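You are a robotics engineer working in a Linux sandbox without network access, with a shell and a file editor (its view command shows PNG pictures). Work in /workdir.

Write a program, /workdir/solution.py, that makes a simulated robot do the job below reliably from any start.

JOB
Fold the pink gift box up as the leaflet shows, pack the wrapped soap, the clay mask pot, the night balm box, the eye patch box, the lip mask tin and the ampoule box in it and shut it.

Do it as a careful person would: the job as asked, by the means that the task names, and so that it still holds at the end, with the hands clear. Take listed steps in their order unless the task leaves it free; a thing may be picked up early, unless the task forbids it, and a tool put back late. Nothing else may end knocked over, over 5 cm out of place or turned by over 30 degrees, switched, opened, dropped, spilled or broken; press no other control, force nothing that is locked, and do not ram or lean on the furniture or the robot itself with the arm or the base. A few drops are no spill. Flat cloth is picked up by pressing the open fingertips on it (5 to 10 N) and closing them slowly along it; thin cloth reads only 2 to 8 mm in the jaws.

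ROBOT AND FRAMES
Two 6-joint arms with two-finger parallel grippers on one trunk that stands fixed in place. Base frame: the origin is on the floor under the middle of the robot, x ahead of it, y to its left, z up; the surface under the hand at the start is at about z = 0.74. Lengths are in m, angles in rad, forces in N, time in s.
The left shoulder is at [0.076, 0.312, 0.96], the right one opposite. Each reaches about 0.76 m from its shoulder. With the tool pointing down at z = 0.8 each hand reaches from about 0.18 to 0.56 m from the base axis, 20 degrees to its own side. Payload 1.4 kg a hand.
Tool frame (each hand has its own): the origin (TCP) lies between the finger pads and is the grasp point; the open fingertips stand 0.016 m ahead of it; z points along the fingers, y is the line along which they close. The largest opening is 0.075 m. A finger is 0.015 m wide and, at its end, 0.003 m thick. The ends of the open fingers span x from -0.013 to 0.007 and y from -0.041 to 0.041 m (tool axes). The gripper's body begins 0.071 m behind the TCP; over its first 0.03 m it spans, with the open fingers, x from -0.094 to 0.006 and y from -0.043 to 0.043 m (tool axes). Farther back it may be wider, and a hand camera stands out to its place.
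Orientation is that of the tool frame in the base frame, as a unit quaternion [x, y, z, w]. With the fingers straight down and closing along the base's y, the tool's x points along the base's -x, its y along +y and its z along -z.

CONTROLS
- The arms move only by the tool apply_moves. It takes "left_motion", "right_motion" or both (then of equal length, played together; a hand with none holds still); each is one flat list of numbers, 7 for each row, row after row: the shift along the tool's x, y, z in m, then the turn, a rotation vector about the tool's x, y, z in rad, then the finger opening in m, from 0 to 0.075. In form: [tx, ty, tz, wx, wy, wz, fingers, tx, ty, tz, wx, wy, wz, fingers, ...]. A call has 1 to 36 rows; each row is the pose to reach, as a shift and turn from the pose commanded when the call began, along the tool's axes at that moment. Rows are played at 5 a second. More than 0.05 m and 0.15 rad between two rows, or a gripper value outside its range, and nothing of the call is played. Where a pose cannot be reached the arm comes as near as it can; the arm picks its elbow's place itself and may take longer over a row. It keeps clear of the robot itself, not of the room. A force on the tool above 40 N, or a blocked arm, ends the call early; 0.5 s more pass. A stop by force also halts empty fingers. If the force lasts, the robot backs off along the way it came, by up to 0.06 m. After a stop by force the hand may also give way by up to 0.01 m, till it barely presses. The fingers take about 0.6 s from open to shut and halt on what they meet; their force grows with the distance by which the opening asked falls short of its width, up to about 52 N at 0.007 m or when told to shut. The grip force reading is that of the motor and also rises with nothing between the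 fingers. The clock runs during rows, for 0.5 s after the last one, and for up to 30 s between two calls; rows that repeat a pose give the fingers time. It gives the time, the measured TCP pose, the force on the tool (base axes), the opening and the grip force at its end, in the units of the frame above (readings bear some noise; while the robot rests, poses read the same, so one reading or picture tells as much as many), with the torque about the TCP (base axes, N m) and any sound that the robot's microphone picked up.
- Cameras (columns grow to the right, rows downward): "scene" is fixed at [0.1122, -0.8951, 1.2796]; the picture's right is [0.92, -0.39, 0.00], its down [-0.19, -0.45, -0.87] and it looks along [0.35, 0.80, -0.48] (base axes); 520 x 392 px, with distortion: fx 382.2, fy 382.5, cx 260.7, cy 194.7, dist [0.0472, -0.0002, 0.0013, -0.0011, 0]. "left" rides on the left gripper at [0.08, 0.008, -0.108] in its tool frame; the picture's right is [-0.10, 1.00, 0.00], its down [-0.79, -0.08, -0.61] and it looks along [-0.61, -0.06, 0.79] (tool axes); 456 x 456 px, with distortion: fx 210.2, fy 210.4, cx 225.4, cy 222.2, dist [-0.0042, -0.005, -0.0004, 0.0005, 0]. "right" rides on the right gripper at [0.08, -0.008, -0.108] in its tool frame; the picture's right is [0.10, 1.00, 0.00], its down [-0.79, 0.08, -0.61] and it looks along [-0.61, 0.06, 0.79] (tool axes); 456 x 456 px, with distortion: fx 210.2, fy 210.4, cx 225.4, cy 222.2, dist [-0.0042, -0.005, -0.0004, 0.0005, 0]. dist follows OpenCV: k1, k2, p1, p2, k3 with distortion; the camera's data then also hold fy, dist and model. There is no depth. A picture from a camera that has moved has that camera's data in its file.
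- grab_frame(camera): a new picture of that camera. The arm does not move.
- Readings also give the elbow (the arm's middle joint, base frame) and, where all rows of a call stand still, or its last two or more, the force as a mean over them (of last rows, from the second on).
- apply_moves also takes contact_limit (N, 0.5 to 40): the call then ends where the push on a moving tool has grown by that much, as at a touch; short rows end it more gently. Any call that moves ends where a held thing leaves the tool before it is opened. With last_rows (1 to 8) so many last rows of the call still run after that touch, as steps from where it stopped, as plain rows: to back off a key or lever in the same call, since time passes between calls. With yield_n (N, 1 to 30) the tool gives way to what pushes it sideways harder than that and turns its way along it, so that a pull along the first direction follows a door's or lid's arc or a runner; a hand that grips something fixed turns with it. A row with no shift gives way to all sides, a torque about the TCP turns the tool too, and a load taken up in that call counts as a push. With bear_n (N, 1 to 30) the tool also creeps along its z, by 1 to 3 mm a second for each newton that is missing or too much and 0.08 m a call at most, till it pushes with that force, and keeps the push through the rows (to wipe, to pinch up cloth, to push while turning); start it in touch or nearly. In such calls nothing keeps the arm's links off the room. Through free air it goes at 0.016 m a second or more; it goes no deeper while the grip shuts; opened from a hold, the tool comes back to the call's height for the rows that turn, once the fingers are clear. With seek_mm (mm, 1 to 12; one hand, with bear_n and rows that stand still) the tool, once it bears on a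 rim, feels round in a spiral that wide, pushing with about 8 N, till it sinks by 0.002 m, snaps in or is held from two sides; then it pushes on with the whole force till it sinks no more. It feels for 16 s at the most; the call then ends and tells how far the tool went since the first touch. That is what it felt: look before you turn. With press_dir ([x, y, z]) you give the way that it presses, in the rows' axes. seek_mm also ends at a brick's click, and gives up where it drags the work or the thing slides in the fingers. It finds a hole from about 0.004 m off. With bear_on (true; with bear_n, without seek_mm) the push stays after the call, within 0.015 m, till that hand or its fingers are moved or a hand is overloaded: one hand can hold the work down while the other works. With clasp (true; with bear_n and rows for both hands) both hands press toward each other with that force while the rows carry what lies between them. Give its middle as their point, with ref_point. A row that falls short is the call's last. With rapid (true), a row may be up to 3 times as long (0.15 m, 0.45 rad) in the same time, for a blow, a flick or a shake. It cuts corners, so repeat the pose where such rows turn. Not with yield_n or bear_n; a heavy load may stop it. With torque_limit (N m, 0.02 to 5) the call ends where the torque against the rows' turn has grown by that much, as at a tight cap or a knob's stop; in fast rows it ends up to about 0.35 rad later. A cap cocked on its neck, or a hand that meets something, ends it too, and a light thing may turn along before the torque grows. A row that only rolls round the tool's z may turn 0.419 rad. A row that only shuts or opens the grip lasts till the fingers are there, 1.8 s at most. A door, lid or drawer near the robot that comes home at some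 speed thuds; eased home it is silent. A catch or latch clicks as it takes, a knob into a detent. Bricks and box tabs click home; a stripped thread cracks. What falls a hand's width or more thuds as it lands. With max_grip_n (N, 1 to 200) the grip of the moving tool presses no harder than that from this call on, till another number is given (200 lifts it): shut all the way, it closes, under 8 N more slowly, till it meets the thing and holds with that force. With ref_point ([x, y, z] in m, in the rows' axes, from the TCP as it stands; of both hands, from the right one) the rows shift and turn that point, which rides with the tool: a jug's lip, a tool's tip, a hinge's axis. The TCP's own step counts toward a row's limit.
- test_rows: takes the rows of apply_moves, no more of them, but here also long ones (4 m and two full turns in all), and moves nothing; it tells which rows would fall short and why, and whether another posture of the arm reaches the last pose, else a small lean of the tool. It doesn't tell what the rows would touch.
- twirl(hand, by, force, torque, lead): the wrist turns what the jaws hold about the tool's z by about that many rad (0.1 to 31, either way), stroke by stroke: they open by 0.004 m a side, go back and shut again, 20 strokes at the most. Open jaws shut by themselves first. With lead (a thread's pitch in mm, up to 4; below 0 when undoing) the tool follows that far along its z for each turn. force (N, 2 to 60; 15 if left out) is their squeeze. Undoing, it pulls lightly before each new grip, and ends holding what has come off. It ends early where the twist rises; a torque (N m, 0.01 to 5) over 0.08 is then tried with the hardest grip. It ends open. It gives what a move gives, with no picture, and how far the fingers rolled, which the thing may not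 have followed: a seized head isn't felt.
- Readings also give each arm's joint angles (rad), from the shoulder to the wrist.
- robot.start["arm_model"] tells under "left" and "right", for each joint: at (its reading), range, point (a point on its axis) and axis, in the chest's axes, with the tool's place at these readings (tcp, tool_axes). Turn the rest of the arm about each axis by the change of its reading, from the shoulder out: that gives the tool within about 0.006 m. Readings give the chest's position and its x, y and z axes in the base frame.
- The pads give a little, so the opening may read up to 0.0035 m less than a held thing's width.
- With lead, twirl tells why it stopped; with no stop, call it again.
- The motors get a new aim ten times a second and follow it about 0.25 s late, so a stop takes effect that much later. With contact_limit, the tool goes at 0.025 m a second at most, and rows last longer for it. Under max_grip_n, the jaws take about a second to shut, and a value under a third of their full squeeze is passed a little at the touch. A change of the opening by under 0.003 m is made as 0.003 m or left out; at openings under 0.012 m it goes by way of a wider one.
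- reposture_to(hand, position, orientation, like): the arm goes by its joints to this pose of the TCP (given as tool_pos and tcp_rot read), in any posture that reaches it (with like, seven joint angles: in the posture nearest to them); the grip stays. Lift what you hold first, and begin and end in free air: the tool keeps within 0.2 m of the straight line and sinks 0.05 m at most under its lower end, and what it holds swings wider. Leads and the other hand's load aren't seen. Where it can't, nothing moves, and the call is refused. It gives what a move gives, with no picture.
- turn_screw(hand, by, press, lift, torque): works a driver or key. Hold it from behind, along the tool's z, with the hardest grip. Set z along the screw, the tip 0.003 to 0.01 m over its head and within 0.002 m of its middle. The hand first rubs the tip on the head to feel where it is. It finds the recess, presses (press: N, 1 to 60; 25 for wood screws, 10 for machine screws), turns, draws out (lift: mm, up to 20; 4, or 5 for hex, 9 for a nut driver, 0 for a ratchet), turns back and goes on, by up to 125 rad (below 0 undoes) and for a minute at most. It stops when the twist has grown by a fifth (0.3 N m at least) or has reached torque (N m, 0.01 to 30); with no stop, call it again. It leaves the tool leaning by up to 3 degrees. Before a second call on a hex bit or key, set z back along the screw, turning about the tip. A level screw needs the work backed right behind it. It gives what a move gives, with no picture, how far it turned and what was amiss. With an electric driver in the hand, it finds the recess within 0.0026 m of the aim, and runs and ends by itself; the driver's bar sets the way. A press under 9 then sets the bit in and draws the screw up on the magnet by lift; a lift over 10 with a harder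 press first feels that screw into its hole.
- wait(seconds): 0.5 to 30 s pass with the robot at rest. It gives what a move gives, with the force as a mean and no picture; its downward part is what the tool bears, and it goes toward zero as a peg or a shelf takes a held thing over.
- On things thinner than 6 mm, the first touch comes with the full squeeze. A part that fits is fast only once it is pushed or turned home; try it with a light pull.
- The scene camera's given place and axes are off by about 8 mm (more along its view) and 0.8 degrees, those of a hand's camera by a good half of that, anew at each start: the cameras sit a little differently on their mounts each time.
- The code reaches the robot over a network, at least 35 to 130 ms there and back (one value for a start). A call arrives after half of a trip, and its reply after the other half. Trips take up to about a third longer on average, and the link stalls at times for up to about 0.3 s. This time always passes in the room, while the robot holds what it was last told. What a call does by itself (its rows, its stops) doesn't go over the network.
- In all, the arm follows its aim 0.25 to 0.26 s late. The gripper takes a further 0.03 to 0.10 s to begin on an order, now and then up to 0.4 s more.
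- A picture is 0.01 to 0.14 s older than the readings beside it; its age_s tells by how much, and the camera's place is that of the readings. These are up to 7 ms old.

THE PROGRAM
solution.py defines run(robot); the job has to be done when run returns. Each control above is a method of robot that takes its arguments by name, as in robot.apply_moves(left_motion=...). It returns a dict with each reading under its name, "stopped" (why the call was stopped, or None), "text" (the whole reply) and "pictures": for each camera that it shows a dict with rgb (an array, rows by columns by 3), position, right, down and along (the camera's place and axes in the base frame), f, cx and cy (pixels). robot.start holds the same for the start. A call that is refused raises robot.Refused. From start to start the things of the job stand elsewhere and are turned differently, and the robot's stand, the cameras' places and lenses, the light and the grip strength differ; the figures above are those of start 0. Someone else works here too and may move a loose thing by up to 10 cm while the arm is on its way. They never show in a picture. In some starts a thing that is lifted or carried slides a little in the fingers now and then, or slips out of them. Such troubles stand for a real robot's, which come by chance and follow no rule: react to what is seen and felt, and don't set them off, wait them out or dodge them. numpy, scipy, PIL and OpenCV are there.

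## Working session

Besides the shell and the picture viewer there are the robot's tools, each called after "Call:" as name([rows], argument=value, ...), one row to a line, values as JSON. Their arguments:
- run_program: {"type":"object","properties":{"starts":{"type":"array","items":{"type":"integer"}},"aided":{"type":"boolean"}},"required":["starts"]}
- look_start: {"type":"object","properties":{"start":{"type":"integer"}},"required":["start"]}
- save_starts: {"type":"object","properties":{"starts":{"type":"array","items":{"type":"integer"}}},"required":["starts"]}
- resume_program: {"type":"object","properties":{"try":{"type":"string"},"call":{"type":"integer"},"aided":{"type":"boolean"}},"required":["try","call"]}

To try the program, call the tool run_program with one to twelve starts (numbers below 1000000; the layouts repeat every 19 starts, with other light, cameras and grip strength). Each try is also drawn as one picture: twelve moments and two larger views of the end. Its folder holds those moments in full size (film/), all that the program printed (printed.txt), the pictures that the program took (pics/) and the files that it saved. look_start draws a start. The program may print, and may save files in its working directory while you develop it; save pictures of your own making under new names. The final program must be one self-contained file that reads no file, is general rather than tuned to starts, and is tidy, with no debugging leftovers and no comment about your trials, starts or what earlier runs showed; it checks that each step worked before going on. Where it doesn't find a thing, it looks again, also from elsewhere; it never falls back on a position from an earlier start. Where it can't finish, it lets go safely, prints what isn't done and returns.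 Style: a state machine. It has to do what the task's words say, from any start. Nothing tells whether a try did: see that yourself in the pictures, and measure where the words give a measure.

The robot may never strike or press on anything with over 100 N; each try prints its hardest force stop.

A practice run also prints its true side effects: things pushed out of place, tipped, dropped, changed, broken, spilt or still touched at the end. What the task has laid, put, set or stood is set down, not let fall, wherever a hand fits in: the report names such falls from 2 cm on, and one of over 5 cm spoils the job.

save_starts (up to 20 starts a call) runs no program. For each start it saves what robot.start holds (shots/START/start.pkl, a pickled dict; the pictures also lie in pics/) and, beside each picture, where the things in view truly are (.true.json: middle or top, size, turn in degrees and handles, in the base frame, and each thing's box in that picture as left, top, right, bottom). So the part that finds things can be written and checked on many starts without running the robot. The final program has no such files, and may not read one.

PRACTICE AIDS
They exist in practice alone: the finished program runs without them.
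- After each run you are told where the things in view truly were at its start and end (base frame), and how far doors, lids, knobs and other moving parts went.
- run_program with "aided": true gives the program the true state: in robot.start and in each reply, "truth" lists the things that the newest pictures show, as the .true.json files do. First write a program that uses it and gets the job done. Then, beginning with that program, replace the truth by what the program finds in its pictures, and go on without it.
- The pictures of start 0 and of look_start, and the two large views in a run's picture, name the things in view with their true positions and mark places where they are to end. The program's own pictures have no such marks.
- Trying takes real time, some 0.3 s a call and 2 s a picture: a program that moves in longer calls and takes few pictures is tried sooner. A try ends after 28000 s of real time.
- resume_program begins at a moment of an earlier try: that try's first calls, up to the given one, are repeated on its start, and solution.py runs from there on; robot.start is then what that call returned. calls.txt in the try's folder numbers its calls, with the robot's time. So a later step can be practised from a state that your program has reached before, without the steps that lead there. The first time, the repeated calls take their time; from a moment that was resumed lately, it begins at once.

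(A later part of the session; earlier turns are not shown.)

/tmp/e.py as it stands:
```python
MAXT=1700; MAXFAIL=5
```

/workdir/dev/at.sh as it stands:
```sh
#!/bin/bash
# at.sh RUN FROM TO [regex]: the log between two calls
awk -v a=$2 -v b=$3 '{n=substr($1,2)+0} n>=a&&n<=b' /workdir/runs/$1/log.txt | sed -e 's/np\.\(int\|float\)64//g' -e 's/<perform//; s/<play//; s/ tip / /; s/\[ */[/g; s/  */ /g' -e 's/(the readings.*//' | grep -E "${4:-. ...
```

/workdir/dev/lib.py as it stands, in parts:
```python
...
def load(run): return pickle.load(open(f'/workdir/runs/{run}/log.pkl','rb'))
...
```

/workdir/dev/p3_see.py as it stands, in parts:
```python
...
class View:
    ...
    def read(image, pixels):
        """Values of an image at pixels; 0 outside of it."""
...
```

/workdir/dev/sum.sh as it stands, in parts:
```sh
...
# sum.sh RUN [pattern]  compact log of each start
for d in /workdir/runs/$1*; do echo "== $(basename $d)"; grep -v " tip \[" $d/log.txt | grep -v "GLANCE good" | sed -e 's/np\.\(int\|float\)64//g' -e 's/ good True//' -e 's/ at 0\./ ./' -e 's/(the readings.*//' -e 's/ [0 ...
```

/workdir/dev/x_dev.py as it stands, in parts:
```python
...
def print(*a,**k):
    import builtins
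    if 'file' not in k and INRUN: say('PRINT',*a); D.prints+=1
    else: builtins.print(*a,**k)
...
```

```bash
cd /workdir; W=185 dev/at.sh 072_start0 438 480 | sed -e 's/near=[0-9]* //; s/far=[0-9]* //; s/nbe=.*//' | head -48;  W=185 dev/at.sh 072_start6 520 560 | sed -e 's/near=[0-9]* //; s/far=[0-9]* //; s/nbe=.*//' | head -36
```

```text
#438 GLANCE good True 0.54 at 0.428 -0.164 0 err [0.7 -0.1 -0.9] near 81/79 far 81/78 front 32/34 top 13/-0 inner 76/84 nfe 78/80? ffe 80/79? nbe 94/92 fbe 93/93 0.1s
#438 STROKE Tuck ['front', 'top', 'inner'] (-1, -12, -0.06, (-25.0))
#439 play l [424 -52 39] err [1 0 0] w 74.9 g 0 F [0 0 3] [427 -162 0 y1 t0] front=34 inner=84 nfe=80 ffe=79 
#440 play l [424 -110 70] err [1 1 0] w 74.9 g 0 F [-1 1 2] [427 -162 0 y1 t0] front=81 inner=84 nfe=88 ffe=88 
#441 fold l [426 -104 52] err [3 -2 3] w 51.7 g 1 F [-4 4 2] [427 -162 0 y1 t0] front=78 top=1 inner=89 nfe=87 ffe=87 
#442 fold l [425 -99 50] err [2 1 -5] w 40.6 g 1 F [3 0 -2] [427 -162 0 y1 t0] front=80 top=1 inner=91 nfe=88 ffe=88 
#443 fold l [425 -104 51] err [2 -1 2] w 37.4 g 1 F [-6 5 2] [427 -162 0 y1 t0] front=88 top=1 inner=86 nfe=89 ffe=89 
#444 fold l [425 -106 48] err [2 -3 5] w 34.6 g 0 F [-3 5 4] [427 -163 0 y1 t0] front=91 top=2 inner=90 nfe=91 ffe=91 
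#445 fold l [425 -105 45] err [2 -3 7] w 31.7 g 0 F [-2 4 7] [427 -163 0 y1 t0] front=90 top=4 inner=100 nfe=90 ffe=90 
#446 fold l [425 -104 42] err [2 -4 10] w 27.6 g 10 F [-4 8 10] [427 -163 0 y1 t0] front=90 top=6 inner=106 nfe=90 ffe=90 
#447 fold l [425 -101 40] err [2 -4 12] w 22.4 g 17 F [-4 7 14] [427 -163 0 y1 t0] front=90 top=9 inner=114 nfe=90 ffe=90 
#448 fold l [425 -100 39] err [2 -7 13] w 20.0 g 15 F [-3 8 15] [427 -163 0 y1 t0] front=90 top=13 inner=116 nfe=90 ffe=90 
#449 fold l [415 -87 25] err [-8 0 0] w 17.2 g 16 F [-6 5 3] [427 -163 0 y1 t0] front=90 top=21 inner=118 nfe=90 ffe=90 
#450 fold l [418 -97 45] err [-5 5 -10] w 38.2 g 1 F [2 -1 -3] [427 -163 0 y1 t0] front=75 top=9 inner=100 nfe=88 ffe=88 
#451 fold l [422 -107 52] err [-1 -2 3] w 38.2 g 0 F [-6 5 2] [427 -163 0 y1 t0] front=90 top=8 inner=86 nfe=90 ffe=90 
#452 fold l [423 -107 46] err [0 -2 3] w 35.4 g 0 F [-6 5 3] [427 -163 0 y1 t0] front=90 top=8 inner=90 nfe=90 ffe=90 
#453 fold l [424 -105 40] err [1 -1 2] w 31.5 g 1 F [-6 6 2] [427 -163 0 y1 t0] front=90 top=9 inner=106 nfe=90 ffe=90 
#454 fold l [424 -103 36] err [1 -1 3] w 24.7 g 1 F [-5 6 2] [427 -163 0 y1 t0] front=90 top=11 inner=121 nfe=90 ffe=90 
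#455 fold l [424 -100 34] err [1 -2 5] w 19.2 g 4 F [-6 8 6] [427 -163 0 y1 t0] front=90 top=16 inner=127 nfe=90 ffe=90 
#456 fold l [424 -97 32] err [1 -2 6] w 12.7 g 10 F [-1 4 6] [427 -163 0 y1 t0] front=90 top=30 inner=129 nfe=90 ffe=90 
#457 fold l [411 -80 17] err [-12 9 -8] w 6.2 g 36 F [4 -3 0] [427 -163 2 y1 t2] front=90 top=47 inner=129 back=2 nfe=90 ffe=90 
#458 play l [425 -90 30] err [2 -1 5] w 5.2 g 47 F [4 -2 8] [427 -162 0 y1 t0] front=90 top=52 inner=127 nfe=90 ffe=90 
#459 latch l [384 -122 39] err [16 -30 14] w 14.6 g 2 F [-1 1 8] [420 -156 0 y4 t0] front=91 top=51 inner=128 nfe=90 
#460 settle<latch l [361 -88 16] err [-7 4 -8] w 14.8 g 3 F [-2 1 -2] [420 -155 3 y4 t3] front=91 top=52 inner=127 back=3 nfe=90 
#461 settle<latch l [358 -82 21] err [-9 10 -4] w 14.6 g 1 F [-5 3 0] [420 -155 1 y4 t1] front=91 top=50 inner=128 back=1 nfe=90 
#462 latch l [360 -83 21] err [-8 9 -3] w 5.7 g 13 F [-2 1 0] [421 -154 2 y3 t1] front=90 top=53 inner=126 back=1 nfe=90 
#463 lift_off<latch r [423 -217 16] err [1 1 -1] w 0.0 g 40 F [-1 1 -3] [419 -148 2 y1 t1] front=90 top=54 inner=125 back=1 nfe=90 
#464 rise<join r [427 -217 98] err [5 1 -2] w 0.0 g 40 F [1 2 -3] [419 -148 2 y1 t1] front=90 top=54 inner=125 back=1 nfe=90 
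#465 travel<join r [471 -269 182] err [2 1 1] w 20.0 g 0 F [-9 1 -1] [419 -148 2 y1 t1] front=90 top=54 inner=125 nfe=90 ffe=90 
#466 travel<join r [501 -94 102] err [-2 -1 1] w 20.0 g 0 F [-8 -4 0] [419 -147 2 y1 t1] front=90 top=55 inner=125 nfe=90 ffe=90 
#467 touch<bear r [500 -93 70] err [-2 0 3] w 20.0 g 0 F [-1 -1 2] [419 -147 2 y1 t1] front=90 top=55 inner=125 nfe=90 ffe=90 fbe=92
#468 settle<touch r [502 -93 67] err [0 0 0] w 20.0 g 0 F [-9 -3 0] [419 -147 2 y1 t1] front=90 top=55 inner=125 nfe=90 ffe=90 fbe=92
#469 touch<bear r [502 -93 57] err [-1 0 0] w 20.0 g 0 F [0 0 2] [419 -147 2 y1 t1] front=90 top=55 inner=125 nfe=90 ffe=90 fbe=92
#470 touch<bear r [503 -93 55] err [0 0 0] w 20.0 g 0 F [-6 -2 3] [419 -147 2 y1 t1] front=90 top=55 inner=125 nfe=90 ffe=90 fbe=92
#471 touch<bear r [503 -92 55] err [0 1 2] w 20.0 g 0 F [1 1 5] [419 -147 2 y1 t1] front=90 top=55 inner=125 nfe=90 ffe=90 fbe=92
#472 touch<bear r [503 -92 53] err [0 1 2] w 20.0 g 0 F [-3 -1 5] [419 -146 1 y1 t1] front=90 top=55 inner=125 nfe=90 ffe=90 fbe=92
#473 touch<bear r [503 -92 52] err [0 1 3] w 20.0 g 0 F [-4 -2 6] [419 -146 1 y1 t1] front=90 top=55 inner=125 nfe=90 ffe=90 fbe=92
#474 bear<latch r [498 -95 40] err [8 29 22] w 20.0 g 0 F [2 1 31] [419 -146 1 y1 t1] front=90 top=55 inner=125 nfe=90 ffe=90 fbe=92
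#475 latch l [360 -74 21] err [-8 18 -4] w 11.7 g 1 F [-2 2 1] [419 -146 1 y0 t1] front=90 top=50 inner=126 nfe=90 ffe=90 fbe=92
#476 latch l [360 -74 22] err [-8 18 -3] w 6.5 g 31 F [-4 7 1] [419 -146 2 y0 t1] front=90 top=52 inner=127 nfe=90 ffe=90 fbe=92
#477 lift_off<latch r [503 -93 55] err [5 2 0] w 20.0 g 1 F [0 0 0] [419 -146 2 y0 t1] front=90 top=53 inner=127 nfe=90 ffe=90 fbe=92
#478 touch<bear r [504 -88 68] err [2 0 1] w 20.0 g 0 F [-3 -1 0] [419 -145 2 y0 t1] front=90 top=54 inner=126 nfe=90 ffe=90 fbe=92
#479 settle<touch r [500 -89 65] err [-2 -1 -2] w 20.0 g 0 F [7 2 0] [419 -145 2 y0 t1] front=90 top=54 inner=126 nfe=90 ffe=90 fbe=92
#480 settle<touch r [504 -88 68] err [1 0 1] w 20.0 g 0 F [-5 -3 -1] [419 -145 2 y0 t1] front=90 top=54 inner=125 nfe=90 ffe=90 fbe=92
#520 fold l [409 -58 44] err [1 13 -10] w 49.9 g 16 F [6 3 2] [413 -131 0 y-2 t0] front=53 top=-6 inner=89 nfe=82 ffe=82 
#521 fold l [409 -63 45] err [1 10 -4] w 49.9 g 16 F [-4 9 2] [413 -131 0 y-2 t0] front=60 top=-7 inner=89 nfe=83 ffe=84 
#522 fold l [409 -59 45] err [1 13 -10] w 49.9 g 16 F [7 3 2] [413 -132 0 y-2 t0] front=54 top=-6 inner=89 nfe=82 ffe=82 
#523 fold l [409 -64 44] err [1 11 -5] w 49.9 g 17 F [-4 11 4] [413 -132 0 y-2 t0] front=60 top=-7 inner=89 nfe=83 ffe=84 
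#524 fold l [409 -60 44] err [1 15 -11] w 49.9 g 17 F [6 4 4] [413 -132 0 y-2 t0] front=54 top=-6 inner=90 nfe=82 ffe=82 
#525 play l [415 -19 125] err [5 -2 -4] w 74.9 g 0 F [1 -1 -3] [413 -132 0 y-2 t0] front=36 inner=83 
#526 lift_off<unpin r [415 -187 14] err [2 1 0] w 0.0 g 38 F [0 1 -3] [413 -132 0 y-2 t0] front=36 inner=83 
#527 unpin r [419 -187 80] err [6 1 1] w 0.0 g 39 F [0 0 -2] [413 -132 0 y-2 t0] front=36 inner=83 nfe=80 
#527 TURN front_wall 6 t=818
#528 rise<fly r [416 -187 101] err [2 2 1] w 0.0 g 38 F [-1 1 -2] [413 -132 0 y-2 t0] front=36 inner=83 nfe=80 ffe=81 
#529 travel<fly r [264 -379 200] err [4 1 0] w 74.9 g 0 F [1 0 -2] [413 -132 0 y-2 t0] front=36 inner=83 nfe=80 ffe=81
#530 travel<fly l [404 -38 132] err [-2 -3 -2] w 74.9 g 0 F [3 -3 -2] [413 -132 0 y-2 t0] front=36 inner=83 nfe=80 ffe=81 
#532 LOOK good True 0.56 at 0.415 -0.134 -2 err [2. 0.4 -0.2] near 82/80 far 84/81 front 34/36 top 12/-0 inner 74/83 nfe 79/80 ffe 80/81 nbe 94/92 fbe 95/94? 1.0s
#532 STROKE Tuck ['front', 'top', 'inner'] (-1, 0, -0.06, (-25.0))
#533 travel<fly r [413 -191 81] err [0 -3 0] w 0.0 g 40 F [0 0 2] [413 -132 0 y-2 t0] front=36 inner=83 nfe=80 
#534 touch<bear r [412 -189 13] err [-1 -1 0] w 0.0 g 39 F [0 -1 2] [413 -132 0 y-2 t0] inner=83 nfe=80 
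#535 touch<bear r [412 -190 3] err [0 -1 1] w 0.0 g 40 F [-2 0 3] [413 -132 0 y-2 t0] inner=83 nfe=80 
#536 touch<bear r [413 -189 2] err [0 -1 2] w 0.0 g 40 F [0 -1 5] [413 -131 0 y-2 t0] inner=83 nfe=80 
#537 touch<bear r [413 -188 2] err [0 0 4] w 0.0 g 39 F [-2 -1 7] [413 -131 0 y-2 t0] inner=83 nfe=80 
#538 touch<bear r [413 -188 2] err [0 1 5] w 0.0 g 40 F [-4 -2 9] [413 -130 0 y-2 t0] inner=83 nfe=80 
#539 bear<pin r [413 -190 -1] err [10 25 22] w 0.0 g 39 F [-1 1 16] [413 -130 0 y-2 t0] inner=83 nfe=80 
#540 travel<join l [409 -21 130] err [1 1 -1] w 74.9 g 0 F [-3 1 1] [413 -130 0 y-2 t0] front=36 inner=83 
#542 GLANCE good True 0.54 at 0.417 -0.129 -2 err [4.1 2.7 -0.1] near 82/80 far 84/81 front 34/36 top 12/-0 inner 75/83 fw 3/0? nfe 79/80? ffe 80/81? nbe 94/92 fbe 94/94 0.1s
#542 STROKE Tuck ['front', 'top', 'inner'] (-1, 0, -0.06, (-25.0))
#543 play l [411 -18 42] err [0 1 1] w 74.9 g 0 F [0 0 2] [413 -130 0 y-2 t0] front=36 inner=83 nfe=80 ffe=81 
#544 play l [407 -74 70] err [-1 2 0] w 74.9 g 0 F [-6 4 1] [413 -130 0 y-2 t0] front=78 inner=83 nfe=87 ffe=87 
#545 fold l [409 -66 50] err [1 1 1] w 57.6 g 0 F [2 1 1] [413 -130 0 y-2 t0] front=66 inner=83 nfe=84 ffe=85 
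#546 fold l [410 -55 45] err [1 10 -9] w 50.6 g 16 F [6 0 -1] [413 -130 0 y-2 t0] front=52 top=-4 inner=99 nfe=80 ffe=81 
#547 fold l [409 -61 46] err [0 8 -3] w 50.6 g 17 F [-4 7 0] [413 -130 0 y-2 t0] front=59 top=-6 inner=100 nfe=82 ffe=83 
#548 fold l [409 -56 46] err [1 11 -9] w 50.6 g 16 F [6 2 2] [413 -130 0 y-2 t0] front=53 top=-5 inner=99 nfe=81 ffe=81 
#549 fold l [409 -61 45] err [0 9 -3] w 50.6 g 17 F [-5 8 1] [413 -130 0 y-2 t0] front=60 top=-6 inner=100 nfe=82 ffe=83 
#550 fold l [409 -58 46] err [1 12 -9] w 50.6 g 16 F [-7 7 0] [413 -130 0 y-2 t0] front=54 top=-6 inner=100 nfe=81 ffe=81 
#551 fold l [409 -62 45] err [0 10 -3] w 50.6 g 17 F [-5 8 2] [413 -130 0 y-2 t0] front=60 top=-6 inner=100 nfe=83 ffe=83 
#552 fold l [409 -58 45] err [0 13 -10] w 50.4 g 17 F [-2 5 1] [413 -131 0 y-2 t0] front=54 top=-5 inner=101 nfe=81 ffe=81 
#553 play l [415 -22 127] err [5 -3 -3] w 74.9 g 0 F [1 0 -3] [413 -131 0 y-2 t0] front=39 inner=84 
#554 lift_off<unpin r [414 -189 14] err [1 1 0] w 0.0 g 40 F [0 1 -5] [413 -131 0 y-2 t0] front=39 inner=84 
```

```bash
cd /workdir; for k in 0 3; do n=$(grep "STROKE Claw \['inner" runs/072_start$k/log.txt | head -1 | cut -d' ' -f1 | tr -d '#'); W=200 dev/at.sh 072_start$k $((n-1)) $((n+34)) | grep -v -E "fly|TURN" | sed -e 's/near[= ][0-9/]* //; s/far[= ][0-9/]* //; s/nfe.*//; s/nbe.*//; s/ffe.*//; s/fbe.*//' ; echo; done
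```

```text
#287 LOOK good True 0.56 at 0.390 -0.252 1 err [-0.3 0.9 -0.3] fw 3/0 
#287 STROKE Claw ['inner'] (-1, 8, 40, 1.15)
#290 GLANCE good True 0.54 at 0.388 -0.253 1 err [-2. 0.3 -0.3] fw 3/0? 
#290 STROKE Claw ['inner'] (-1, 8, 40, 1.15)
#291 touch r [348 -100 14] err [-1 -1 3] w 74.9 g 0 F [-3 -2 2] [390 -251 0 y1 t0] 
#292 settle<touch r [349 -99 11] err [0 0 0] w 74.9 g 0 F [-4 -3 2] [390 -251 0 y1 t0] 
#293 touch r [350 -98 2] err [1 1 1] w 74.9 g 0 F [0 0 1] [390 -251 0 y1 t0] 
#294 touch r [350 -98 1] err [1 1 2] w 74.9 g 0 F [1 1 6] [390 -251 0 y1 t0] 
#295 touch r [350 -98 1] err [1 1 3] w 74.9 g 0 F [-2 -1 10] [390 -251 0 y1 t0] 
#296 press r [351 -99 -1] err [-8 2 13] w 74.9 g 0 F [2 -1 20] [390 -251 0 y1 t0] 
#297 bite r [351 -98 -1] err [-9 3 13] w 65.0 g 7 F [3 1 19] [390 -247 0 y1 t0] 
#298 bite r [351 -97 -1] err [-8 3 13] w 61.4 g 6 F [2 1 20] [390 -247 0 y1 t0] 
#299 bite r [351 -96 -1] err [-8 5 13] w 58.2 g 10 F [2 2 21] [390 -247 0 y1 t0] top=1 
#300 press r [351 -97 1] err [-7 1 13] w 58.2 g 9 F [4 3 23] [390 -247 0 y1 t0] top=3 inner=3 
#301 press r [351 -113 17] err [-4 27 33] w 48.9 g 0 F [2 4 20] [390 -248 0 y1 t0] top=2 inner=1 
#302 press r [351 -102 29] err [-2 14 18] w 74.1 g 0 F [5 0 8] [390 -248 0 y1 t0] top=1 inner=1 
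#303 play r [354 -83 80] err [4 6 1] w 74.9 g 0 F [-5 -2 2] [393 -253 0 y0 t0] top=1 
#306 LOOK good True 0.54 at 0.392 -0.255 -0 err [-0.9 -0.3 -0. ] fw 3/0? 
#306 STROKE Claw ['inner'] (-1, 8, 40, 1.15)
#309 GLANCE good True 0.56 at 0.390 -0.255 0 err [-2.6 0.5 0.1] fw 3/0? 
#309 STROKE Claw ['inner'] (-1, 8, 40, 1.15)
#310 touch r [351 -101 13] err [-2 0 1] w 74.9 g 0 F [-4 -3 1] [393 -253 0 y0 t0] top=1 
#311 settle<touch r [355 -100 12] err [1 1 0] w 74.9 g 0 F [-5 -2 2] [393 -253 0 y0 t0] top=1 
#312 settle<touch r [354 -99 12] err [0 1 0] w 74.9 g 0 F [1 1 0] [393 -253 0 y0 t0] top=1 
#313 touch r [353 -101 3] err [0 0 1] w 74.9 g 0 F [-2 -2 2] [393 -253 0 y0 t0] top=1 
#314 touch r [353 -100 2] err [0 0 2] w 74.9 g 0 F [-1 -1 2] [393 -253 0 y0 t0] top=1 
#315 touch r [353 -100 1] err [0 0 3] w 74.9 g 0 F [2 0 7] [393 -253 0 y0 t0] top=1 
#316 touch r [353 -100 1] err [0 0 5] w 74.9 g 0 F [-3 -2 10] [393 -253 0 y0 t0] top=1 
#317 press r [354 -101 -1] err [-8 2 13] w 74.9 g 0 F [1 1 19] [393 -253 0 y0 t0] top=1 
#318 bite r [354 -100 -1] err [-9 3 13] w 65.3 g 8 F [0 0 21] [392 -249 0 y0 t0] top=1 inner=1 
#319 bite r [354 -100 -1] err [-8 4 13] w 62.4 g 11 F [0 1 20] [392 -249 0 y0 t0] top=1 
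#320 press r [354 -101 2] err [-8 0 13] w 62.1 g 10 F [3 3 22] [392 -249 0 y0 t0] top=4 inner=4 
#321 press r [353 -116 19] err [-5 28 32] w 51.0 g 0 F [0 5 20] [391 -253 0 y0 t0] inner=16 

#316 LOOK good True 0.58 at 0.397 -0.248 7 err [-0.1 6.2 0.4] fw 3/0 
#316 STROKE Claw ['inner'] (-1, 8, 40, 1.15)
#319 GLANCE good True 0.53 at 0.395 -0.247 7 err [-2.7 6.9 0.3] fw 3/0? 
#319 STROKE Claw ['inner'] (-1, 8, 40, 1.15)
#320 touch r [336 -98 15] err [-2 1 3] w 74.9 g 0 F [-1 0 2] [397 -252 0 y7 t0] 
#321 settle<touch r [337 -99 12] err [-2 0 0] w 74.9 g 0 F [-5 -3 2] [397 -252 0 y7 t0] 
#322 touch r [338 -99 3] err [-1 0 1] w 74.9 g 0 F [-2 -1 4] [397 -252 0 y7 t0] 
#323 touch r [337 -99 2] err [-1 0 2] w 74.9 g 0 F [-3 -2 8] [397 -252 0 y7 t0] 
#324 touch r [337 -99 2] err [-1 0 4] w 74.9 g 0 F [-2 -1 10] [397 -252 0 y7 t0] 
#325 press r [337 -98 1] err [-9 2 13] w 74.9 g 0 F [4 0 20] [397 -252 0 y7 t0] 
#326 bite r [337 -98 1] err [-9 2 13] w 64.6 g 7 F [3 1 20] [395 -247 0 y7 t0] 
#327 bite r [337 -97 1] err [-9 3 13] w 60.4 g 6 F [2 2 19] [395 -247 0 y7 t0] 
#328 bite r [338 -97 1] err [-9 3 13] w 57.4 g 10 F [0 2 19] [396 -247 0 y7 t0] 
#329 press r [338 -98 3] err [-7 -1 12] w 55.5 g 0 F [3 3 21] [396 -247 0 y7 t0] top=2 inner=1 
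#330 press r [340 -113 18] err [-6 26 32] w 47.5 g 0 F [2 2 23] [392 -250 0 y6 t0] top=2 inner=1 
#331 press r [339 -104 30] err [-3 12 18] w 74.1 g 0 F [4 1 6] [392 -251 0 y6 t0] top=1 inner=1 
#332 play r [338 -85 82] err [2 5 0] w 74.9 g 0 F [-5 -3 1] [394 -256 0 y5 t0] top=1 inner=1 
#335 LOOK good True 0.50 at 0.394 -0.252 5 err [0.3 6. 0.4] fw 3/0? 
#335 STROKE Claw ['inner'] (-1, 8, 40, 1.15)
#338 GLANCE good True 0.50 at 0.393 -0.251 5 err [-1.6 7.5 0.4] fw 3/0? 
#338 STROKE Claw ['inner'] (-1, 8, 40, 1.15)
#339 touch r [341 -100 15] err [0 1 3] w 74.9 g 0 F [-1 -1 2] [394 -256 0 y5 t0] top=1 inner=1 
#340 settle<touch r [342 -100 13] err [0 0 1] w 74.9 g 0 F [0 0 2] [394 -256 0 y5 t0] top=1 inner=1 
#341 touch r [340 -101 3] err [-1 -1 1] w 74.5 g 0 F [-3 -2 5] [394 -256 0 y5 t0] top=1 inner=1 
#342 touch r [340 -101 3] err [-1 -1 3] w 74.5 g 0 F [-3 -2 5] [394 -256 0 y5 t0] top=1 inner=1 
#343 touch r [340 -102 2] err [-1 -1 4] w 74.5 g 0 F [-2 -1 10] [394 -256 0 y5 t0] top=1 inner=1 
#344 press r [340 -101 1] err [-9 2 12] w 74.5 g 0 F [5 2 20] [394 -256 0 y5 t0] top=1 inner=1 
#345 bite r [340 -101 0] err [-9 2 12] w 65.0 g 7 F [1 -1 22] [393 -252 0 y5 t0] top=1 inner=1 
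#346 bite r [340 -101 0] err [-10 3 12] w 60.8 g 6 F [3 2 22] [393 -252 0 y5 t0] top=1 inner=1 
#347 bite r [340 -100 0] err [-9 4 12] w 57.4 g 8 F [1 1 20] [393 -252 0 y5 t0] top=1 inner=1 
#348 press r [340 -101 3] err [-8 0 12] w 57.4 g 8 F [3 4 23] [393 -252 0 y5 t0] top=4 inner=4 
#349 press r [342 -113 20] err [-5 29 34] w 49.0 g 3 F [1 6 19] [391 -258 0 y4 t0] top=4 inner=48 
#350 press r [340 -103 30] err [-3 13 17] w 74.1 g 0 F [4 -1 10] [391 -258 0 y4 t0] top=2 inner=19 
```

```bash
cd /workdir; cat dev/p4_know.py
```

```text
# ---------------------------------------------------------------- what is known

SLOT = {name: k for k, name in enumerate(["x", "y", "yaw"] + CREASES)}
OWN = len(SLOT)
ERRORS = {"left": slice(OWN, OWN + 9), "right": slice(OWN + 9, OWN + 18),
          "scene": slice(OWN + 18, OWN + 24)}
VIEW_DOUBT = np.repeat([0.0012, 0.005], 3)      # what is left of a camera's error in each picture


def choices(step=4.0, **ranges):
    """All the ways that creases may stand, from ranges in degrees."""
    found = [{}]
    for name, (low, high) in ranges.items():
        angles = np.radians(np.linspace(low, high, int((high - low) / step) + 2))
        found = [folds | {name.replace("_", " "): angle} for folds in found for angle in angles]
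    return found


class Estimate:
    """The box's place and creases, each arm's errors (offsets of its joints and its base) and
    the error of the scene camera's pose, with their covariance."""

    def __init__(self):
        arm = np.diag(np.r_[np.radians([0.5, 0.4, 0.4, 3.0, 1.8, 1.8]), 0.004, 0.004, 0.004])
        arm[6, 3] = 0.25 * arm[3, 3]        # the wrist's offset is made up for at the base
        self.mean = np.zeros(OWN + 24)
        self.cov = block_diag(np.eye(3), 1e-5 * np.eye(OWN - 3), arm @ arm.T, arm @ arm.T,
                              np.diag(np.repeat([0.008, 0.014], 3) ** 2))

    @staticmethod
    def box_of(state):
        return Box(*state[:3], dict(zip(CREASES, state[3:OWN])))

    @property
    def box(self):
        return self.box_of(self.mean)

    def angle(self, crease):
        return math.degrees(self.mean[SLOT[crease]])

    def doubt(self, name):
        return math.sqrt(self.cov[SLOT[name], SLOT[name]])

    def assume(self, name, value, doubt):
        k = SLOT[name]
        self.cov[k], self.cov[:, k] = 0, 0
        self.mean[k], self.cov[k, k] = value, doubt ** 2

    def loosen(self, doubt, *names):
        for name in names:
            self.cov[SLOT[name], SLOT[name]] += doubt ** 2

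    def disturb(self, doubt):
        """The box may have moved by about that much."""
        self.loosen(doubt, "x", "y")
        self.loosen(5 * doubt, "yaw")

    def place(self, box, doubt):
        for name, value, scale in (("x", box.x, 1), ("y", box.y, 1), ("yaw", box.yaw, 5)):
            self.assume(name, value, scale * doubt)

    @staticmethod
    def arm_gain(J):
        """How an arm's errors move its tool."""
        return np.c_[J, np.eye(6)[:, :3]]

    def arm_error(self, hand, J):
        return self.arm_gain(J) @ self.mean[ERRORS[hand]]

    def learn(self, hand, slopes, miss, doubt):
        """Take in one measure that depends on an arm's errors."""
        row = np.zeros(len(self.mean))
        row[ERRORS[hand]] = slopes
        spread = self.cov @ row
        gain = spread / (row @ spread + doubt ** 2)
        self.mean, self.cov = self.mean + gain * miss, self.cov - np.outer(gain, spread)

    def search(self, views, box, reach, groups=()):
        """Slide and turn the box, and try the creases' choices, till it covers the pink best."""
        def cover(box):
            return sum(view.cover(box) for view in views)
        for step in np.geomspace(max(reach / 2, 0.004), 0.002, 4):
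            for group in groups if step > 0.003 else ():
                box = max((box.folded(folds) for folds in group), key=cover)
            best = cover(box)
            for _ in range(8):
                moves = [box.moved(box.x + dx, box.y + dy, box.yaw + 6 * da) for dx, dy, da
                         in step * np.vstack([np.eye(3), -np.eye(3)])]
                moves += [box.turned(side * 6 * step, [0, v, 0])
                          for side in (1, -1) for v in (0.12, -0.15)]
                scores = [cover(moved) for moved in moves]
                if max(scores) <= best:
                    break
                box, best = moves[int(np.argmax(scores))], max(scores)
        return box

    def refine(self, views, state, reaches, without=()):
        """Fit everything to the edges in the pictures, from a first guess. It gives the state
        with each view's own error, its information, and each view's matches."""
        size = len(self.mean)
        prior = block_diag(np.linalg.inv(self.cov), *[np.diag(VIEW_DOUBT ** -2.0)] * len(views))
        centre = np.r_[self.mean, np.zeros(6 * len(views))]
        state = np.r_[state, centre[len(state):]]
        left_out = sum((CARRIES[name] for name in without), np.zeros(len(PANELS), int)) > 0
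        gains = [np.zeros((6, len(state))) for _ in views]
        for k, (view, gain) in enumerate(zip(views, gains)):
            gain[:, ERRORS[view.camera]] = view.gain
            gain[:, size + 6 * k:size + 6 * k + 6] = np.eye(6)
        for reach in reaches:
            box, rows, misses, weights, edges = self.box_of(state), [], [], [], []
            for view, gain in zip(views, gains):
                view.correct(gain @ state)
                seen = Edges(view, box)
                miss, sure = seen.match(reach)
                own, camera = seen.slopes(box, CREASES)
                row = camera @ gain
                row[:, :OWN] = own
                rows.append(row)
                misses.append(miss)
                weights.append(0.5 * sure * ~left_out[seen.owner] * (~seen.line | (reach < 9)))
                edges.append(seen)
            step, information, weight = robust_step(
                np.vstack(rows), np.concatenate(misses), np.concatenate(weights),
                prior, state - centre, reach)
            state = state + step
        for view, gain in zip(views, gains):
            view.correct(gain @ state)
        found = 2 * weight[np.concatenate([seen.outline for seen in edges])]
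        return state, information, found

    def update(self, views, groups=()):
        """Take in new pictures; each group lists the ways that some creases may stand now.
        It tells whether the pictures bear the box out, and only then keeps what they show."""
        for view in views:
            view.correct(view.gain @ self.mean[ERRORS[view.camera]])
        box = self.search(views, self.box, 2 * self.doubt("x"), groups)
        loose = [name for group in groups for name in group[0]]
        for name in loose:
            self.assume(name, box.folds[name], 0.15)
        unsure = any(np.diag(self.cov)[ERRORS[view.camera]][3] > 4e-4 for view in views)
        state = self.refine(views, np.r_[box.x, box.y, box.yaw, self.mean[3:]],
                            (24, 17, 12, 8, 5) if unsure else (10, 7, 5), loose)[0]
        for group in groups:
            box = self.box_of(state)
            boxes = sorted((box.folded(folds) for folds in group),
                           key=lambda box: -sum(view.cover(box) for view in views))[:40]
            box = max(boxes, key=lambda box: sum(
                Edges(view, box).evidence() + view.cover(box) / 12 for view in views))
            for name in group[0]:
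                state[SLOT[name]] = self.mean[SLOT[name]] = box.folds[name]
        state, information, found = self.refine(views, state, (5, 4, 3, 3))
        self.agreement = found.sum() / (len(found) + 10)
        if self.agreement < 0.35:
            return False
        size = len(self.mean)
        self.mean, self.cov = state[:size], np.linalg.inv(information)[:size, :size]
        return True

    def find(self, view):
        """Look for the box anywhere on the table, in the scene picture."""
        view.correct(self.mean[ERRORS["scene"]])
        x, y = np.meshgrid(np.arange(0.1, 0.85, 0.005), np.arange(-0.8, 0.5, 0.005))
        pink = view.read(view.pink, view.project(np.stack([x, y, np.full(x.shape, TABLE)], -1)))
        count, labels, stats, _ = cv2.connectedComponentsWithStats(
            cv2.erode((pink > 0.2).astype(np.uint8), np.ones((3, 3))))
        if count < 2:
            return False
        blob = labels == 1 + np.argmax(stats[1:, cv2.CC_STAT_AREA])
        middle = self.box.moved(0, 0, 0).corners().mean(0)
        boxes = []
        for yaw in np.radians(np.arange(-180, 180, 15)):
            off = turn(UP, yaw) @ middle
            boxes.append(self.box.moved(x[blob].mean() - off[0], y[blob].mean() - off[1], yaw))
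        boxes = sorted(boxes, key=view.cover)[-8:]
        self.place(max((self.search([view], box, 0.05) for box in boxes), key=view.cover), 0.02)
        return True
```

```bash
cd /workdir; W=170 dev/at.sh 072_start4 327 342 | grep -v -E "fly|TURN|touch" | sed -e 's/nbe.*//; s/fbe.*//' ; echo; W=170 dev/at.sh 072_start4 143 156 | sed -e 's/nbe.*//; s/fbe.*//'; echo; W=200 dev/at.sh 072_start2 5 45 | sed -e 's/nbe.*//; s/fbe.*//' | grep -v -E "touch|rise"
```

```text
#327 LOOK good True 0.59 at 0.384 -0.275 0 err [-3.3 -2.5 0.4] near 89/91 far 87/85 fw 3/0 nfe 79/79? ffe 81/80 
#327 STROKE Claw ['inner'] (-1, 8, 40, 1.15)
#330 GLANCE good True 0.52 at 0.383 -0.273 0 err [-4.4 -1. 0.4] near 90/91 far 87/85 fw 3/0? nfe 79/79 ffe 81/80 
#330 STROKE Claw ['inner'] (-1, 8, 40, 1.15)
#336 press r [344 -119 0] err [-10 3 12] w 75.0 g 0 F [4 0 19] [387 -270 0 y0 t0] near=91 far=85 nfe=79 ffe=80 
#337 bite r [345 -118 -1] err [-9 3 12] w 65.1 g 8 F [3 2 22] [386 -266 0 y0 t0] near=91 far=85 nfe=79 ffe=80 
#338 bite r [344 -117 -1] err [-10 4 12] w 62.0 g 10 F [4 3 21] [386 -266 0 y0 t0] near=91 far=85 nfe=79 ffe=80 
#339 press r [342 -120 1] err [-9 -2 11] w 56.5 g 0 F [4 1 22] [386 -266 0 y0 t0] near=91 far=85 top=2 inner=1 nfe=79 ffe=80 
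#340 press r [347 -133 21] err [0 29 36] w 49.5 g 0 F [0 -2 19] [397 -276 2 y3 t2] near=91 far=92 front=2 top=1 inner=1 nfe=83 ffe=98 
#340 STOP stopped in row 6 (right hand): the force on the tool passed its limit at 56 N 
#340 PRINT fold the front wall over: the right hand was stopped: stopped in row 6 (right hand): the force on the tool passed its limit at 56 N 
#341 let_go<take_turn l [255 379 210] err [0 0 0] w 75.0 g 0 F [1 0 0] [397 -276 0 y3 t0] near=91 far=92 top=1 inner=1 nfe=83 ffe=98 
#342 let_go<take_turn r [347 -130 25] err [0 5 6] w 68.0 g 0 F [-8 1 27] [397 -276 0 y3 t0] near=91 far=92 top=1 inner=1 nfe=83 ffe=98 

#143 unpin l [404 -120 85] err [2 -3 -1] w 0.0 g 40 F [0 0 -2] [426 -277 0 y8 t0] near=91 far=86 nfe=79 ffe=-5 
#143 TURN ears 1 t=221
#145 back_out<withdraw l [426 -100 108] err [4 -3 1] w 0.0 g 40 F [-8 5 0] [426 -277 0 y8 t0] near=91 far=86 nfe=79 ffe=-5 
#146 rise<fly r [353 -212 97] err [3 2 -3] w 24.9 g 0 F [0 0 -3] [426 -277 0 y8 t0] near=91 far=86 nfe=79 ffe=-5 
#147 travel<fly r [261 -381 199] err [1 -1 -1] w 74.6 g 0 F [4 0 1] [426 -277 0 y8 t0] near=91 nfe=79 ffe=-5 
#148 travel<fly l [263 379 199] err [3 -1 -1] w 75.0 g 0 F [4 0 0] [426 -277 0 y8 t0] near=91 nfe=79 
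#149 travel<fly r [362 -232 141] err [-1 -2 0] w 74.6 g 0 F [-1 0 2] [426 -277 0 y8 t0] near=91 far=86 nfe=79 ffe=-5 
#151 LOOK good True 0.63 at 0.426 -0.279 8 err [-0.8 -0.2 -0. ] near 90/91 far 89/86 nfe 80/79 ffe -6/-5 
#151 STROKE Fork ['far front ear'] (1, 5)
#152 travel<fly r [262 -378 198] err [2 2 -2] w 74.6 g 0 F [1 0 -2] [426 -277 0 y8 t0] near=91 nfe=79 
#153 travel<fly l [354 -120 82] err [1 3 0] w 0.0 g 42 F [0 2 2] [426 -277 0 y8 t0] near=91 far=86 nfe=79 ffe=-5 
#154 touch<bear l [354 -119 19] err [1 3 6] w 9.9 g 0 F [4 -4 -2] [430 -283 0 y8 t0] near=91 nfe=79 ffe=-5 
#154 STOP stopped in row 3 (left hand): the force on the tool passed its limit at 40 N 
#154 PRINT fold the ears in: the left hand was stopped: stopped in row 3 (left hand): the force on the tool passed its limit at 40 N 
#155 let_go<take_turn l [355 -124 23] err [1 -5 4] w 29.7 g 0 F [2 -5 -1] [430 -283 0 y8 t0] near=91 far=86 nfe=79 ffe=-5 
#156 let_go<take_turn r [262 -378 198] err [0 0 0] w 74.6 g 0 F [0 0 1] [430 -283 0 y8 t0] near=91 far=86 nfe=79 ffe=-5 

#6 LOOK good True 0.57 at 0.385 -0.130 -28 err [1. 6.5 0.6] 0.2s
#6 TURN sides 0 t=3
#6 SLIDE by 60 -45 28 drag
#7 travel<fly r [382 -131 79] err [-3 -1 -3] w 75.0 g 0 F [6 2 -2] [385 -135 0 y-29 t0] 
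#13 bear<pin r [385 -130 -1] err [0 6 7] w 75.0 g 0 F [3 0 18] [385 -135 0 y-29 t0] 
#14 drag<slide r [409 -152 0] err [-16 12 7] w 75.0 g 0 F [-8 2 12] [401 -151 0 y-27 t0] 
#15 drag<slide r [440 -178 0] err [-17 8 7] w 75.0 g 0 F [-8 2 12] [426 -174 0 y-21 t0] 
#16 lift_off<drag r [440 -178 10] err [0 0 -4] w 75.0 g 0 F [2 1 -4] [427 -175 0 y-21 t0] 
#18 travel<fly r [429 -179 139] err [-3 0 -3] w 75.0 g 0 F [6 1 0] [427 -175 0 y-21 t0] 
#20 LOOK good True 0.66 at 0.429 -0.170 -21 err [3. 6.4 -0. ] 0.2s
#20 SLIDE by 0 -45 14 drag
#21 travel<fly r [430 -170 81] err [0 1 0] w 75.0 g 0 F [-6 -3 -1] [427 -175 0 y-21 t0] 
#28 bear<pin r [429 -171 -2] err [1 0 8] w 75.0 g 0 F [3 1 18] [427 -175 0 y-21 t0] 
#29 drag<slide r [427 -215 -1] err [0 15 5] w 74.7 g 0 F [2 6 15] [429 -210 0 y-19 t0] 
#30 lift_off<drag r [427 -214 9] err [0 1 -4] w 75.0 g 0 F [2 1 -2] [429 -211 0 y-18 t0] 
#32 travel<fly r [451 -203 139] err [1 0 -1] w 75.0 g 0 F [-2 -1 1] [429 -211 0 y-18 t0] 
#34 LOOK good True 0.69 at 0.430 -0.206 -18 err [2. 6.5 -0.1] 0.2s
#34 SLIDE by 0 0 14 drag
#35 travel<fly r [427 -206 79] err [-3 0 -2] w 75.0 g 0 F [7 2 -1] [429 -211 0 y-18 t0] 
#41 bear<pin r [431 -206 -1] err [2 0 7] w 75.0 g 0 F [4 1 19] [429 -211 0 y-18 t0] 
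#41 CRASH Traceback (most recent call last):
#41 FIN t=43 [429 -211 0 y-18 t0] 
```

```bash
cd /workdir; cat dev/lib.py | head -60; python3 - <<'E'
exec(open('/workdir/dev/lib.py').read())
L=load('072_start4')
print(L[154]['last']['text'][:700])
print(L[153]['aim']['left'].round(3)); print(L[154]['aim']['left'].round(3))
E
```

```text
import pickle,json,glob,os,sys,time
for f in sorted(glob.glob('/workdir/dev/p[1-9]*_*.py')): exec(compile(open(f).read(),f,'exec'))
np.set_printoptions(linewidth=200,suppress=True,precision=3)
def load(run): return pickle.load(open(f'/workdir/runs/{run}/log.pkl','rb'))
def meas(l,h): return pose(Rotation.from_quat(l[h+'_tcp_rot']).as_matrix(),l[h+'_tool_pos'])
NAMES={'right side':'near','left side':'far','front wall':'front','wall top':'top','inner wall':'inner','back wall':'back','lid':'lid','lid flap':'flap','right lid wing':'near wing','left lid wing':'far wing','right front ear':'near front ear','left front ear':'far front ear','right back ear':'near back ear','left back ear':'far back ear'}
def truebox(T):
    b=T['pink gift box']; return Box(b['centre'][0],b['centre'][1],np.radians((b['yaw']+360)%360-180),{v:np.radians(T[k]['now']) for k,v in NAMES.items() if k in T})
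def draw(view,box,scale=2,reach=3,gamma=0.6):
    im=cv2.resize((255*(view.rgb[...,::-1]/255.)**gamma).astype(np.uint8),None,fx=scale,fy=scale,interpolation=cv2.INTER_CUBIC)
    e=Edges(view,box); m,s=e.match(reach)
    for p,o,l,k in zip(e.pixels,e.outline,e.line,s):
        cv2.circle(im,tuple(int(v) for v in ((p+0.5)*scale-0.5).round()),1,((0,255,0) if o else (255,0,0) if l else (255,255,0)) if k>0.2 else (0,0,255),-1)
    return im
def sheet(ims,cols,out='/workdir/v/a.png'):
    H=max(i.shape[0] for i in ims);W=max(i.shape[1] for i in ims)
    ims=[cv2.copyMakeBorder(i,0,H-i.shape[0],0,W-i.shape[1],0) for i in ims]
    while len(ims)%cols: ims.append(np.zeros_like(ims[0]))
    cv2.imwrite(out,np.vstack([np.hstack(ims[r:r+cols]) for r in range(0,len(ims),cols)]))
def truth(k):
    T={}
    for f in glob.glob(f'/workdir/shots/{k}/pics/*.true.json'):
        d=json.load(open(f)); d=d if isinstance(d,list) else d.get('things',d)
        for t in d: T[t['name'].replace('pink gift box ','')]=t
    return T
def start(k): return pickle.load(open(f'/workdir/shots/{k}/start.pkl','rb'))
class R_: pass
def mkrig(s):
    r=R_(); r.start=s; return Rig(r)
import io
class _U(pickle.Unpickler):
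    def persistent_load(s,i): return globals()[i]
def Unpick(b): return _U(io.BytesIO(b)).load()
def replay(L,n,k=0):
    """estimate before, views and groups of the look that ended at call n"""
    E,vs,groups=Unpick(L[n]['updates'][k]); views=[]
    for i,(cam,given,pivot,gain,free) in enumerate(vs):
        m=max(j for j in L if j<=n and cam in L[j]['pics'])
        v=View(L[m]['pics'][cam],cam); v.pose=v.given=given; v.pivot,v.gain,v.free=pivot,gain,(np.unpackbits(free)[:v.free.size].reshape(v.free.shape) if free.ndim==1 else free).astype(np.float32); views.append(v)
    return E,views,groups
def looks(L): return [n for n in L if 'updates' in L[n]]
def snapshot(run,n): return Unpick(load(run)[n]['state'])
def experiment():
    s=open('/tmp/e.py').read(); exec(s,globals())
def rig_at(L,n,E=None):
    r=R_(); r.start=L[0]['start']; rig=Rig(r); rig.reading=L[n]['last']
    if E: rig.estimate=E
    return rig
def box_err(E,T):
    b=truebox(T); c=carry(E.box.frame(),[0,0.002,0]); return np.array([(c[0]-b.x)*1000,(c[1]-b.y)*1000,np.degrees(E.mean[2]-b.yaw)])
time: 241.8
left_tool_pos: [0.3498, -0.1116, 0.772]
left_tcp_rot: [0.929, 0.233, 0.074, 0.279]
left_force: [3.5, -4.0, -1.9]
left_ft_torque: [-0.03, 0.01, 0.01]
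left_gripper_width: 0.0099
left_grip_force: 0.1
left_joint angles: [1.04, 0.73, 0.0, 1.904, -0.075, 1.557, -1.606]
left_elbow: [0.1589, 0.1311, 1.1573]
right_tool_pos: [0.2641, -0.3722, 0.9551]
right_tcp_rot: [-0.004, 1.0, 0.019, -0.003]
right_force: [0.7, -0.4, 0.0]
right_ft_torque: [0.04, -0.01, 0.0]
right_gripper_width: 0.0746
right_grip_force: 0.0
right_joint angles: [-0.304, -0.03, 0.0, 1.957, 1.234, 1.536, -0.312]
right_elbow: [0.0719, -0.3039, 1.2239]
left joints allow a turn about the tool's z of: [0.349, -3.665]
chest positi
[[-1.    -0.    -0.     0.26 ]
 [-0.     1.    -0.     0.38 ]
 [ 0.    -0.    -1.     0.956]
 [ 0.     0.     0.     1.   ]]
[[ 0.883  0.389  0.262  0.349]
 [ 0.469 -0.732 -0.494 -0.115]
 [ 0.     0.559 -0.829  0.835]
 [ 0.     0.     0.     1.   ]]
```

```bash
cd /workdir; W=150 dev/at.sh 072_start8 0 460 "LOOK|GLANCE|STROKE|SLIDE|STOP|SOUND|PRINT" | sed -e 's/ [0-9.]*s$//' | awk '!/STROKE/||!s[$0]++' | tail -62 | cut -c1-125
```

```text
#108 STROKE Scoop ['near'] (-1, 15, 0)
#126 LOOK BAD True 0.38 at 0.575 -0.282 -2 err [-21. 3.2 0. ] near 71/20 nbe 6/0
#126 STROKE Scoop ['near'] (-1, 15, 0)
#135 GLANCE BAD False 0.33 at 0.575 -0.282 -2 err [-24. 17.2 1. ] near 71/20 nbe 6/0
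#135 PRINT raise the sides: the box isn't where it was
#148 LOOK good True 0.59 at 0.597 -0.290 -3 err [1. 2.2 0.2] near 18/19
#148 SLIDE by -30 0 14 drag
#164 LOOK good True 0.58 at 0.569 -0.294 2 err [0.3 4. 0.3] near 18/19
#164 STROKE Scoop ['near'] (-1, 15, 0)
#166 STOP stopped in row 3 (left hand): the force on the tool passed its limit at 48 N 
#166 PRINT raise the sides: the left hand was stopped: stopped in row 3 (left hand): the force on the tool passed its limit a
#178 LOOK good True 0.64 at 0.571 -0.295 2 err [1.9 2.7 0.3] near 18/19
#178 SLIDE by -30 0 14 drag
#192 LOOK good True 0.58 at 0.544 -0.298 5 err [-0.4 4.6 -0.1] near 18/19
#192 STROKE Scoop ['near'] (-1, 7, 0)
#194 STOP stopped in row 3 (left hand): the force on the tool passed its limit at 40 N 
#194 PRINT raise the sides: the left hand was stopped: stopped in row 3 (left hand): the force on the tool passed its limit a
#206 LOOK good True 0.63 at 0.545 -0.299 5 err [1. 3.9 -0.1] near 18/19
#206 SLIDE by 0 45 14 drag
#221 LOOK good True 0.64 at 0.543 -0.267 9 err [-0.6 4.8 -0.1] near 18/19
#221 STROKE Scoop ['near'] (1, 7, 0)
#233 GLANCE good True 0.58 at 0.542 -0.268 9 err [-1.3 4.3 -0.1] near 18/19
#233 STROKE Scoop ['near'] (1, 7, 0)
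#251 LOOK good True 0.62 at 0.565 -0.268 7 err [-2.7 3.7 0.2] near 17/19
#251 SLIDE by -30 0 0 drag
#266 LOOK good True 0.62 at 0.543 -0.268 8 err [-1.1 3.9 -0.1] near 17/19
#266 STROKE Scoop ['near'] (-1, 15, 0)
#278 GLANCE good True 0.62 at 0.544 -0.268 8 err [0.1 4.3 -0.1] near 18/19
#278 STROKE Scoop ['near'] (-1, 15, 0)
#295 LOOK good True 0.68 at 0.569 -0.271 5 err [0.5 2.2 0.4] near 17/19
#295 SLIDE by -30 45 14 drag
#310 LOOK good True 0.62 at 0.543 -0.235 10 err [-0.7 4.7 0. ] near 17/19
#310 STROKE Scoop ['near'] (1, 7, 0)
#319 GLANCE good True 0.58 at 0.542 -0.236 10 err [-1.5 4.3 -0. ] near 18/19
#319 STROKE Scoop ['near'] (1, 7, 0)
#336 LOOK good True 0.56 at 0.545 -0.234 11 err [-0.8 3.7 -0.4] near 92/90 nfe -16/-15 nbe -15/-16
#336 SLIDE by -120 -45 14 haul
#345 LOOK good True 0.51 at 0.427 -0.276 23 err [-3.2 5.8 0.5] near 93/90 nfe -15/-15 nbe -16/-16
#345 STROKE Claw ['far'] (1, 8, 40, 1.15)
#348 GLANCE good True 0.61 at 0.429 -0.278 23 err [-1.2 4.2 0.4] near 93/90? nfe -15/-15? nbe -16/-16?
#348 STROKE Claw ['far'] (1, 8, 40, 1.15)
#364 LOOK good True 0.50 at 0.443 -0.275 22 err [-0.6 2.7 -0.1] near 90/89 far 5/5 nfe -14/-15 nbe -16/-16?
#364 SLIDE by -30 0 0 haul
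#373 LOOK good True 0.57 at 0.415 -0.274 22 err [0.2 3.7 -0.1] near 91/90 far 5/5 nfe -14/-15 nbe -16/-16
#373 STROKE Claw ['far'] (1, 8, 40, 1.15)
#376 GLANCE good True 0.56 at 0.415 -0.274 22 err [0.3 3.8 0. ] near 91/90? far 5/5 nfe -14/-15? nbe -16/-16?
#376 STROKE Claw ['far'] (1, 8, 40, 1.15)
#392 LOOK good True 0.47 at 0.421 -0.272 22 err [-0.9 2.6 -0.5] near 90/89 far 25/27 nfe -14/-15? nbe -15/-16? fbe 3/1
#392 STROKE Scoop ['far'] (1, 7, 0)
#395 STOP stopped in row 2 (left hand): the force on the tool passed its limit at 48 N 
#395 PRINT raise the sides: the left hand was stopped: stopped in row 2 (left hand): the force on the tool passed its limit a
#407 LOOK good True 0.58 at 0.421 -0.271 22 err [-0.8 4. -0.3] near 85/89 far 26/27 nfe -15/-15 nbe -14/-16
#407 SLIDE by -26 0 -6 haul
#416 LOOK good True 0.56 at 0.397 -0.271 16 err [-1.9 1. -0.4] near 85/84 far 27/27 nfe -14/-15 nbe -14/-16
#416 STROKE Scoop ['far'] (-1, 7, 0)
#421 STOP stopped in row 2 (left hand): the force on the tool passed its limit at 43 N 
#421 PRINT raise the sides: the left hand was stopped: stopped in row 2 (left hand): the force on the tool passed its limit a
#433 LOOK good True 0.63 at 0.397 -0.270 16 err [-1.3 1.9 -0.3] near 82/84 far 26/27 nfe -14/-15 nbe -14/-16
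#433 STROKE Scoop ['far'] (-1, 7, 0)
#442 SOUND thud, thud
#451 GLANCE BAD False 0.00 at 0.397 -0.270 16 err [249.7 1.9 39.7] near 82/84? far 26/27? nfe -14/-15? nbe -14/-16?
#451 PRINT raise the sides: the box isn't where it was
```

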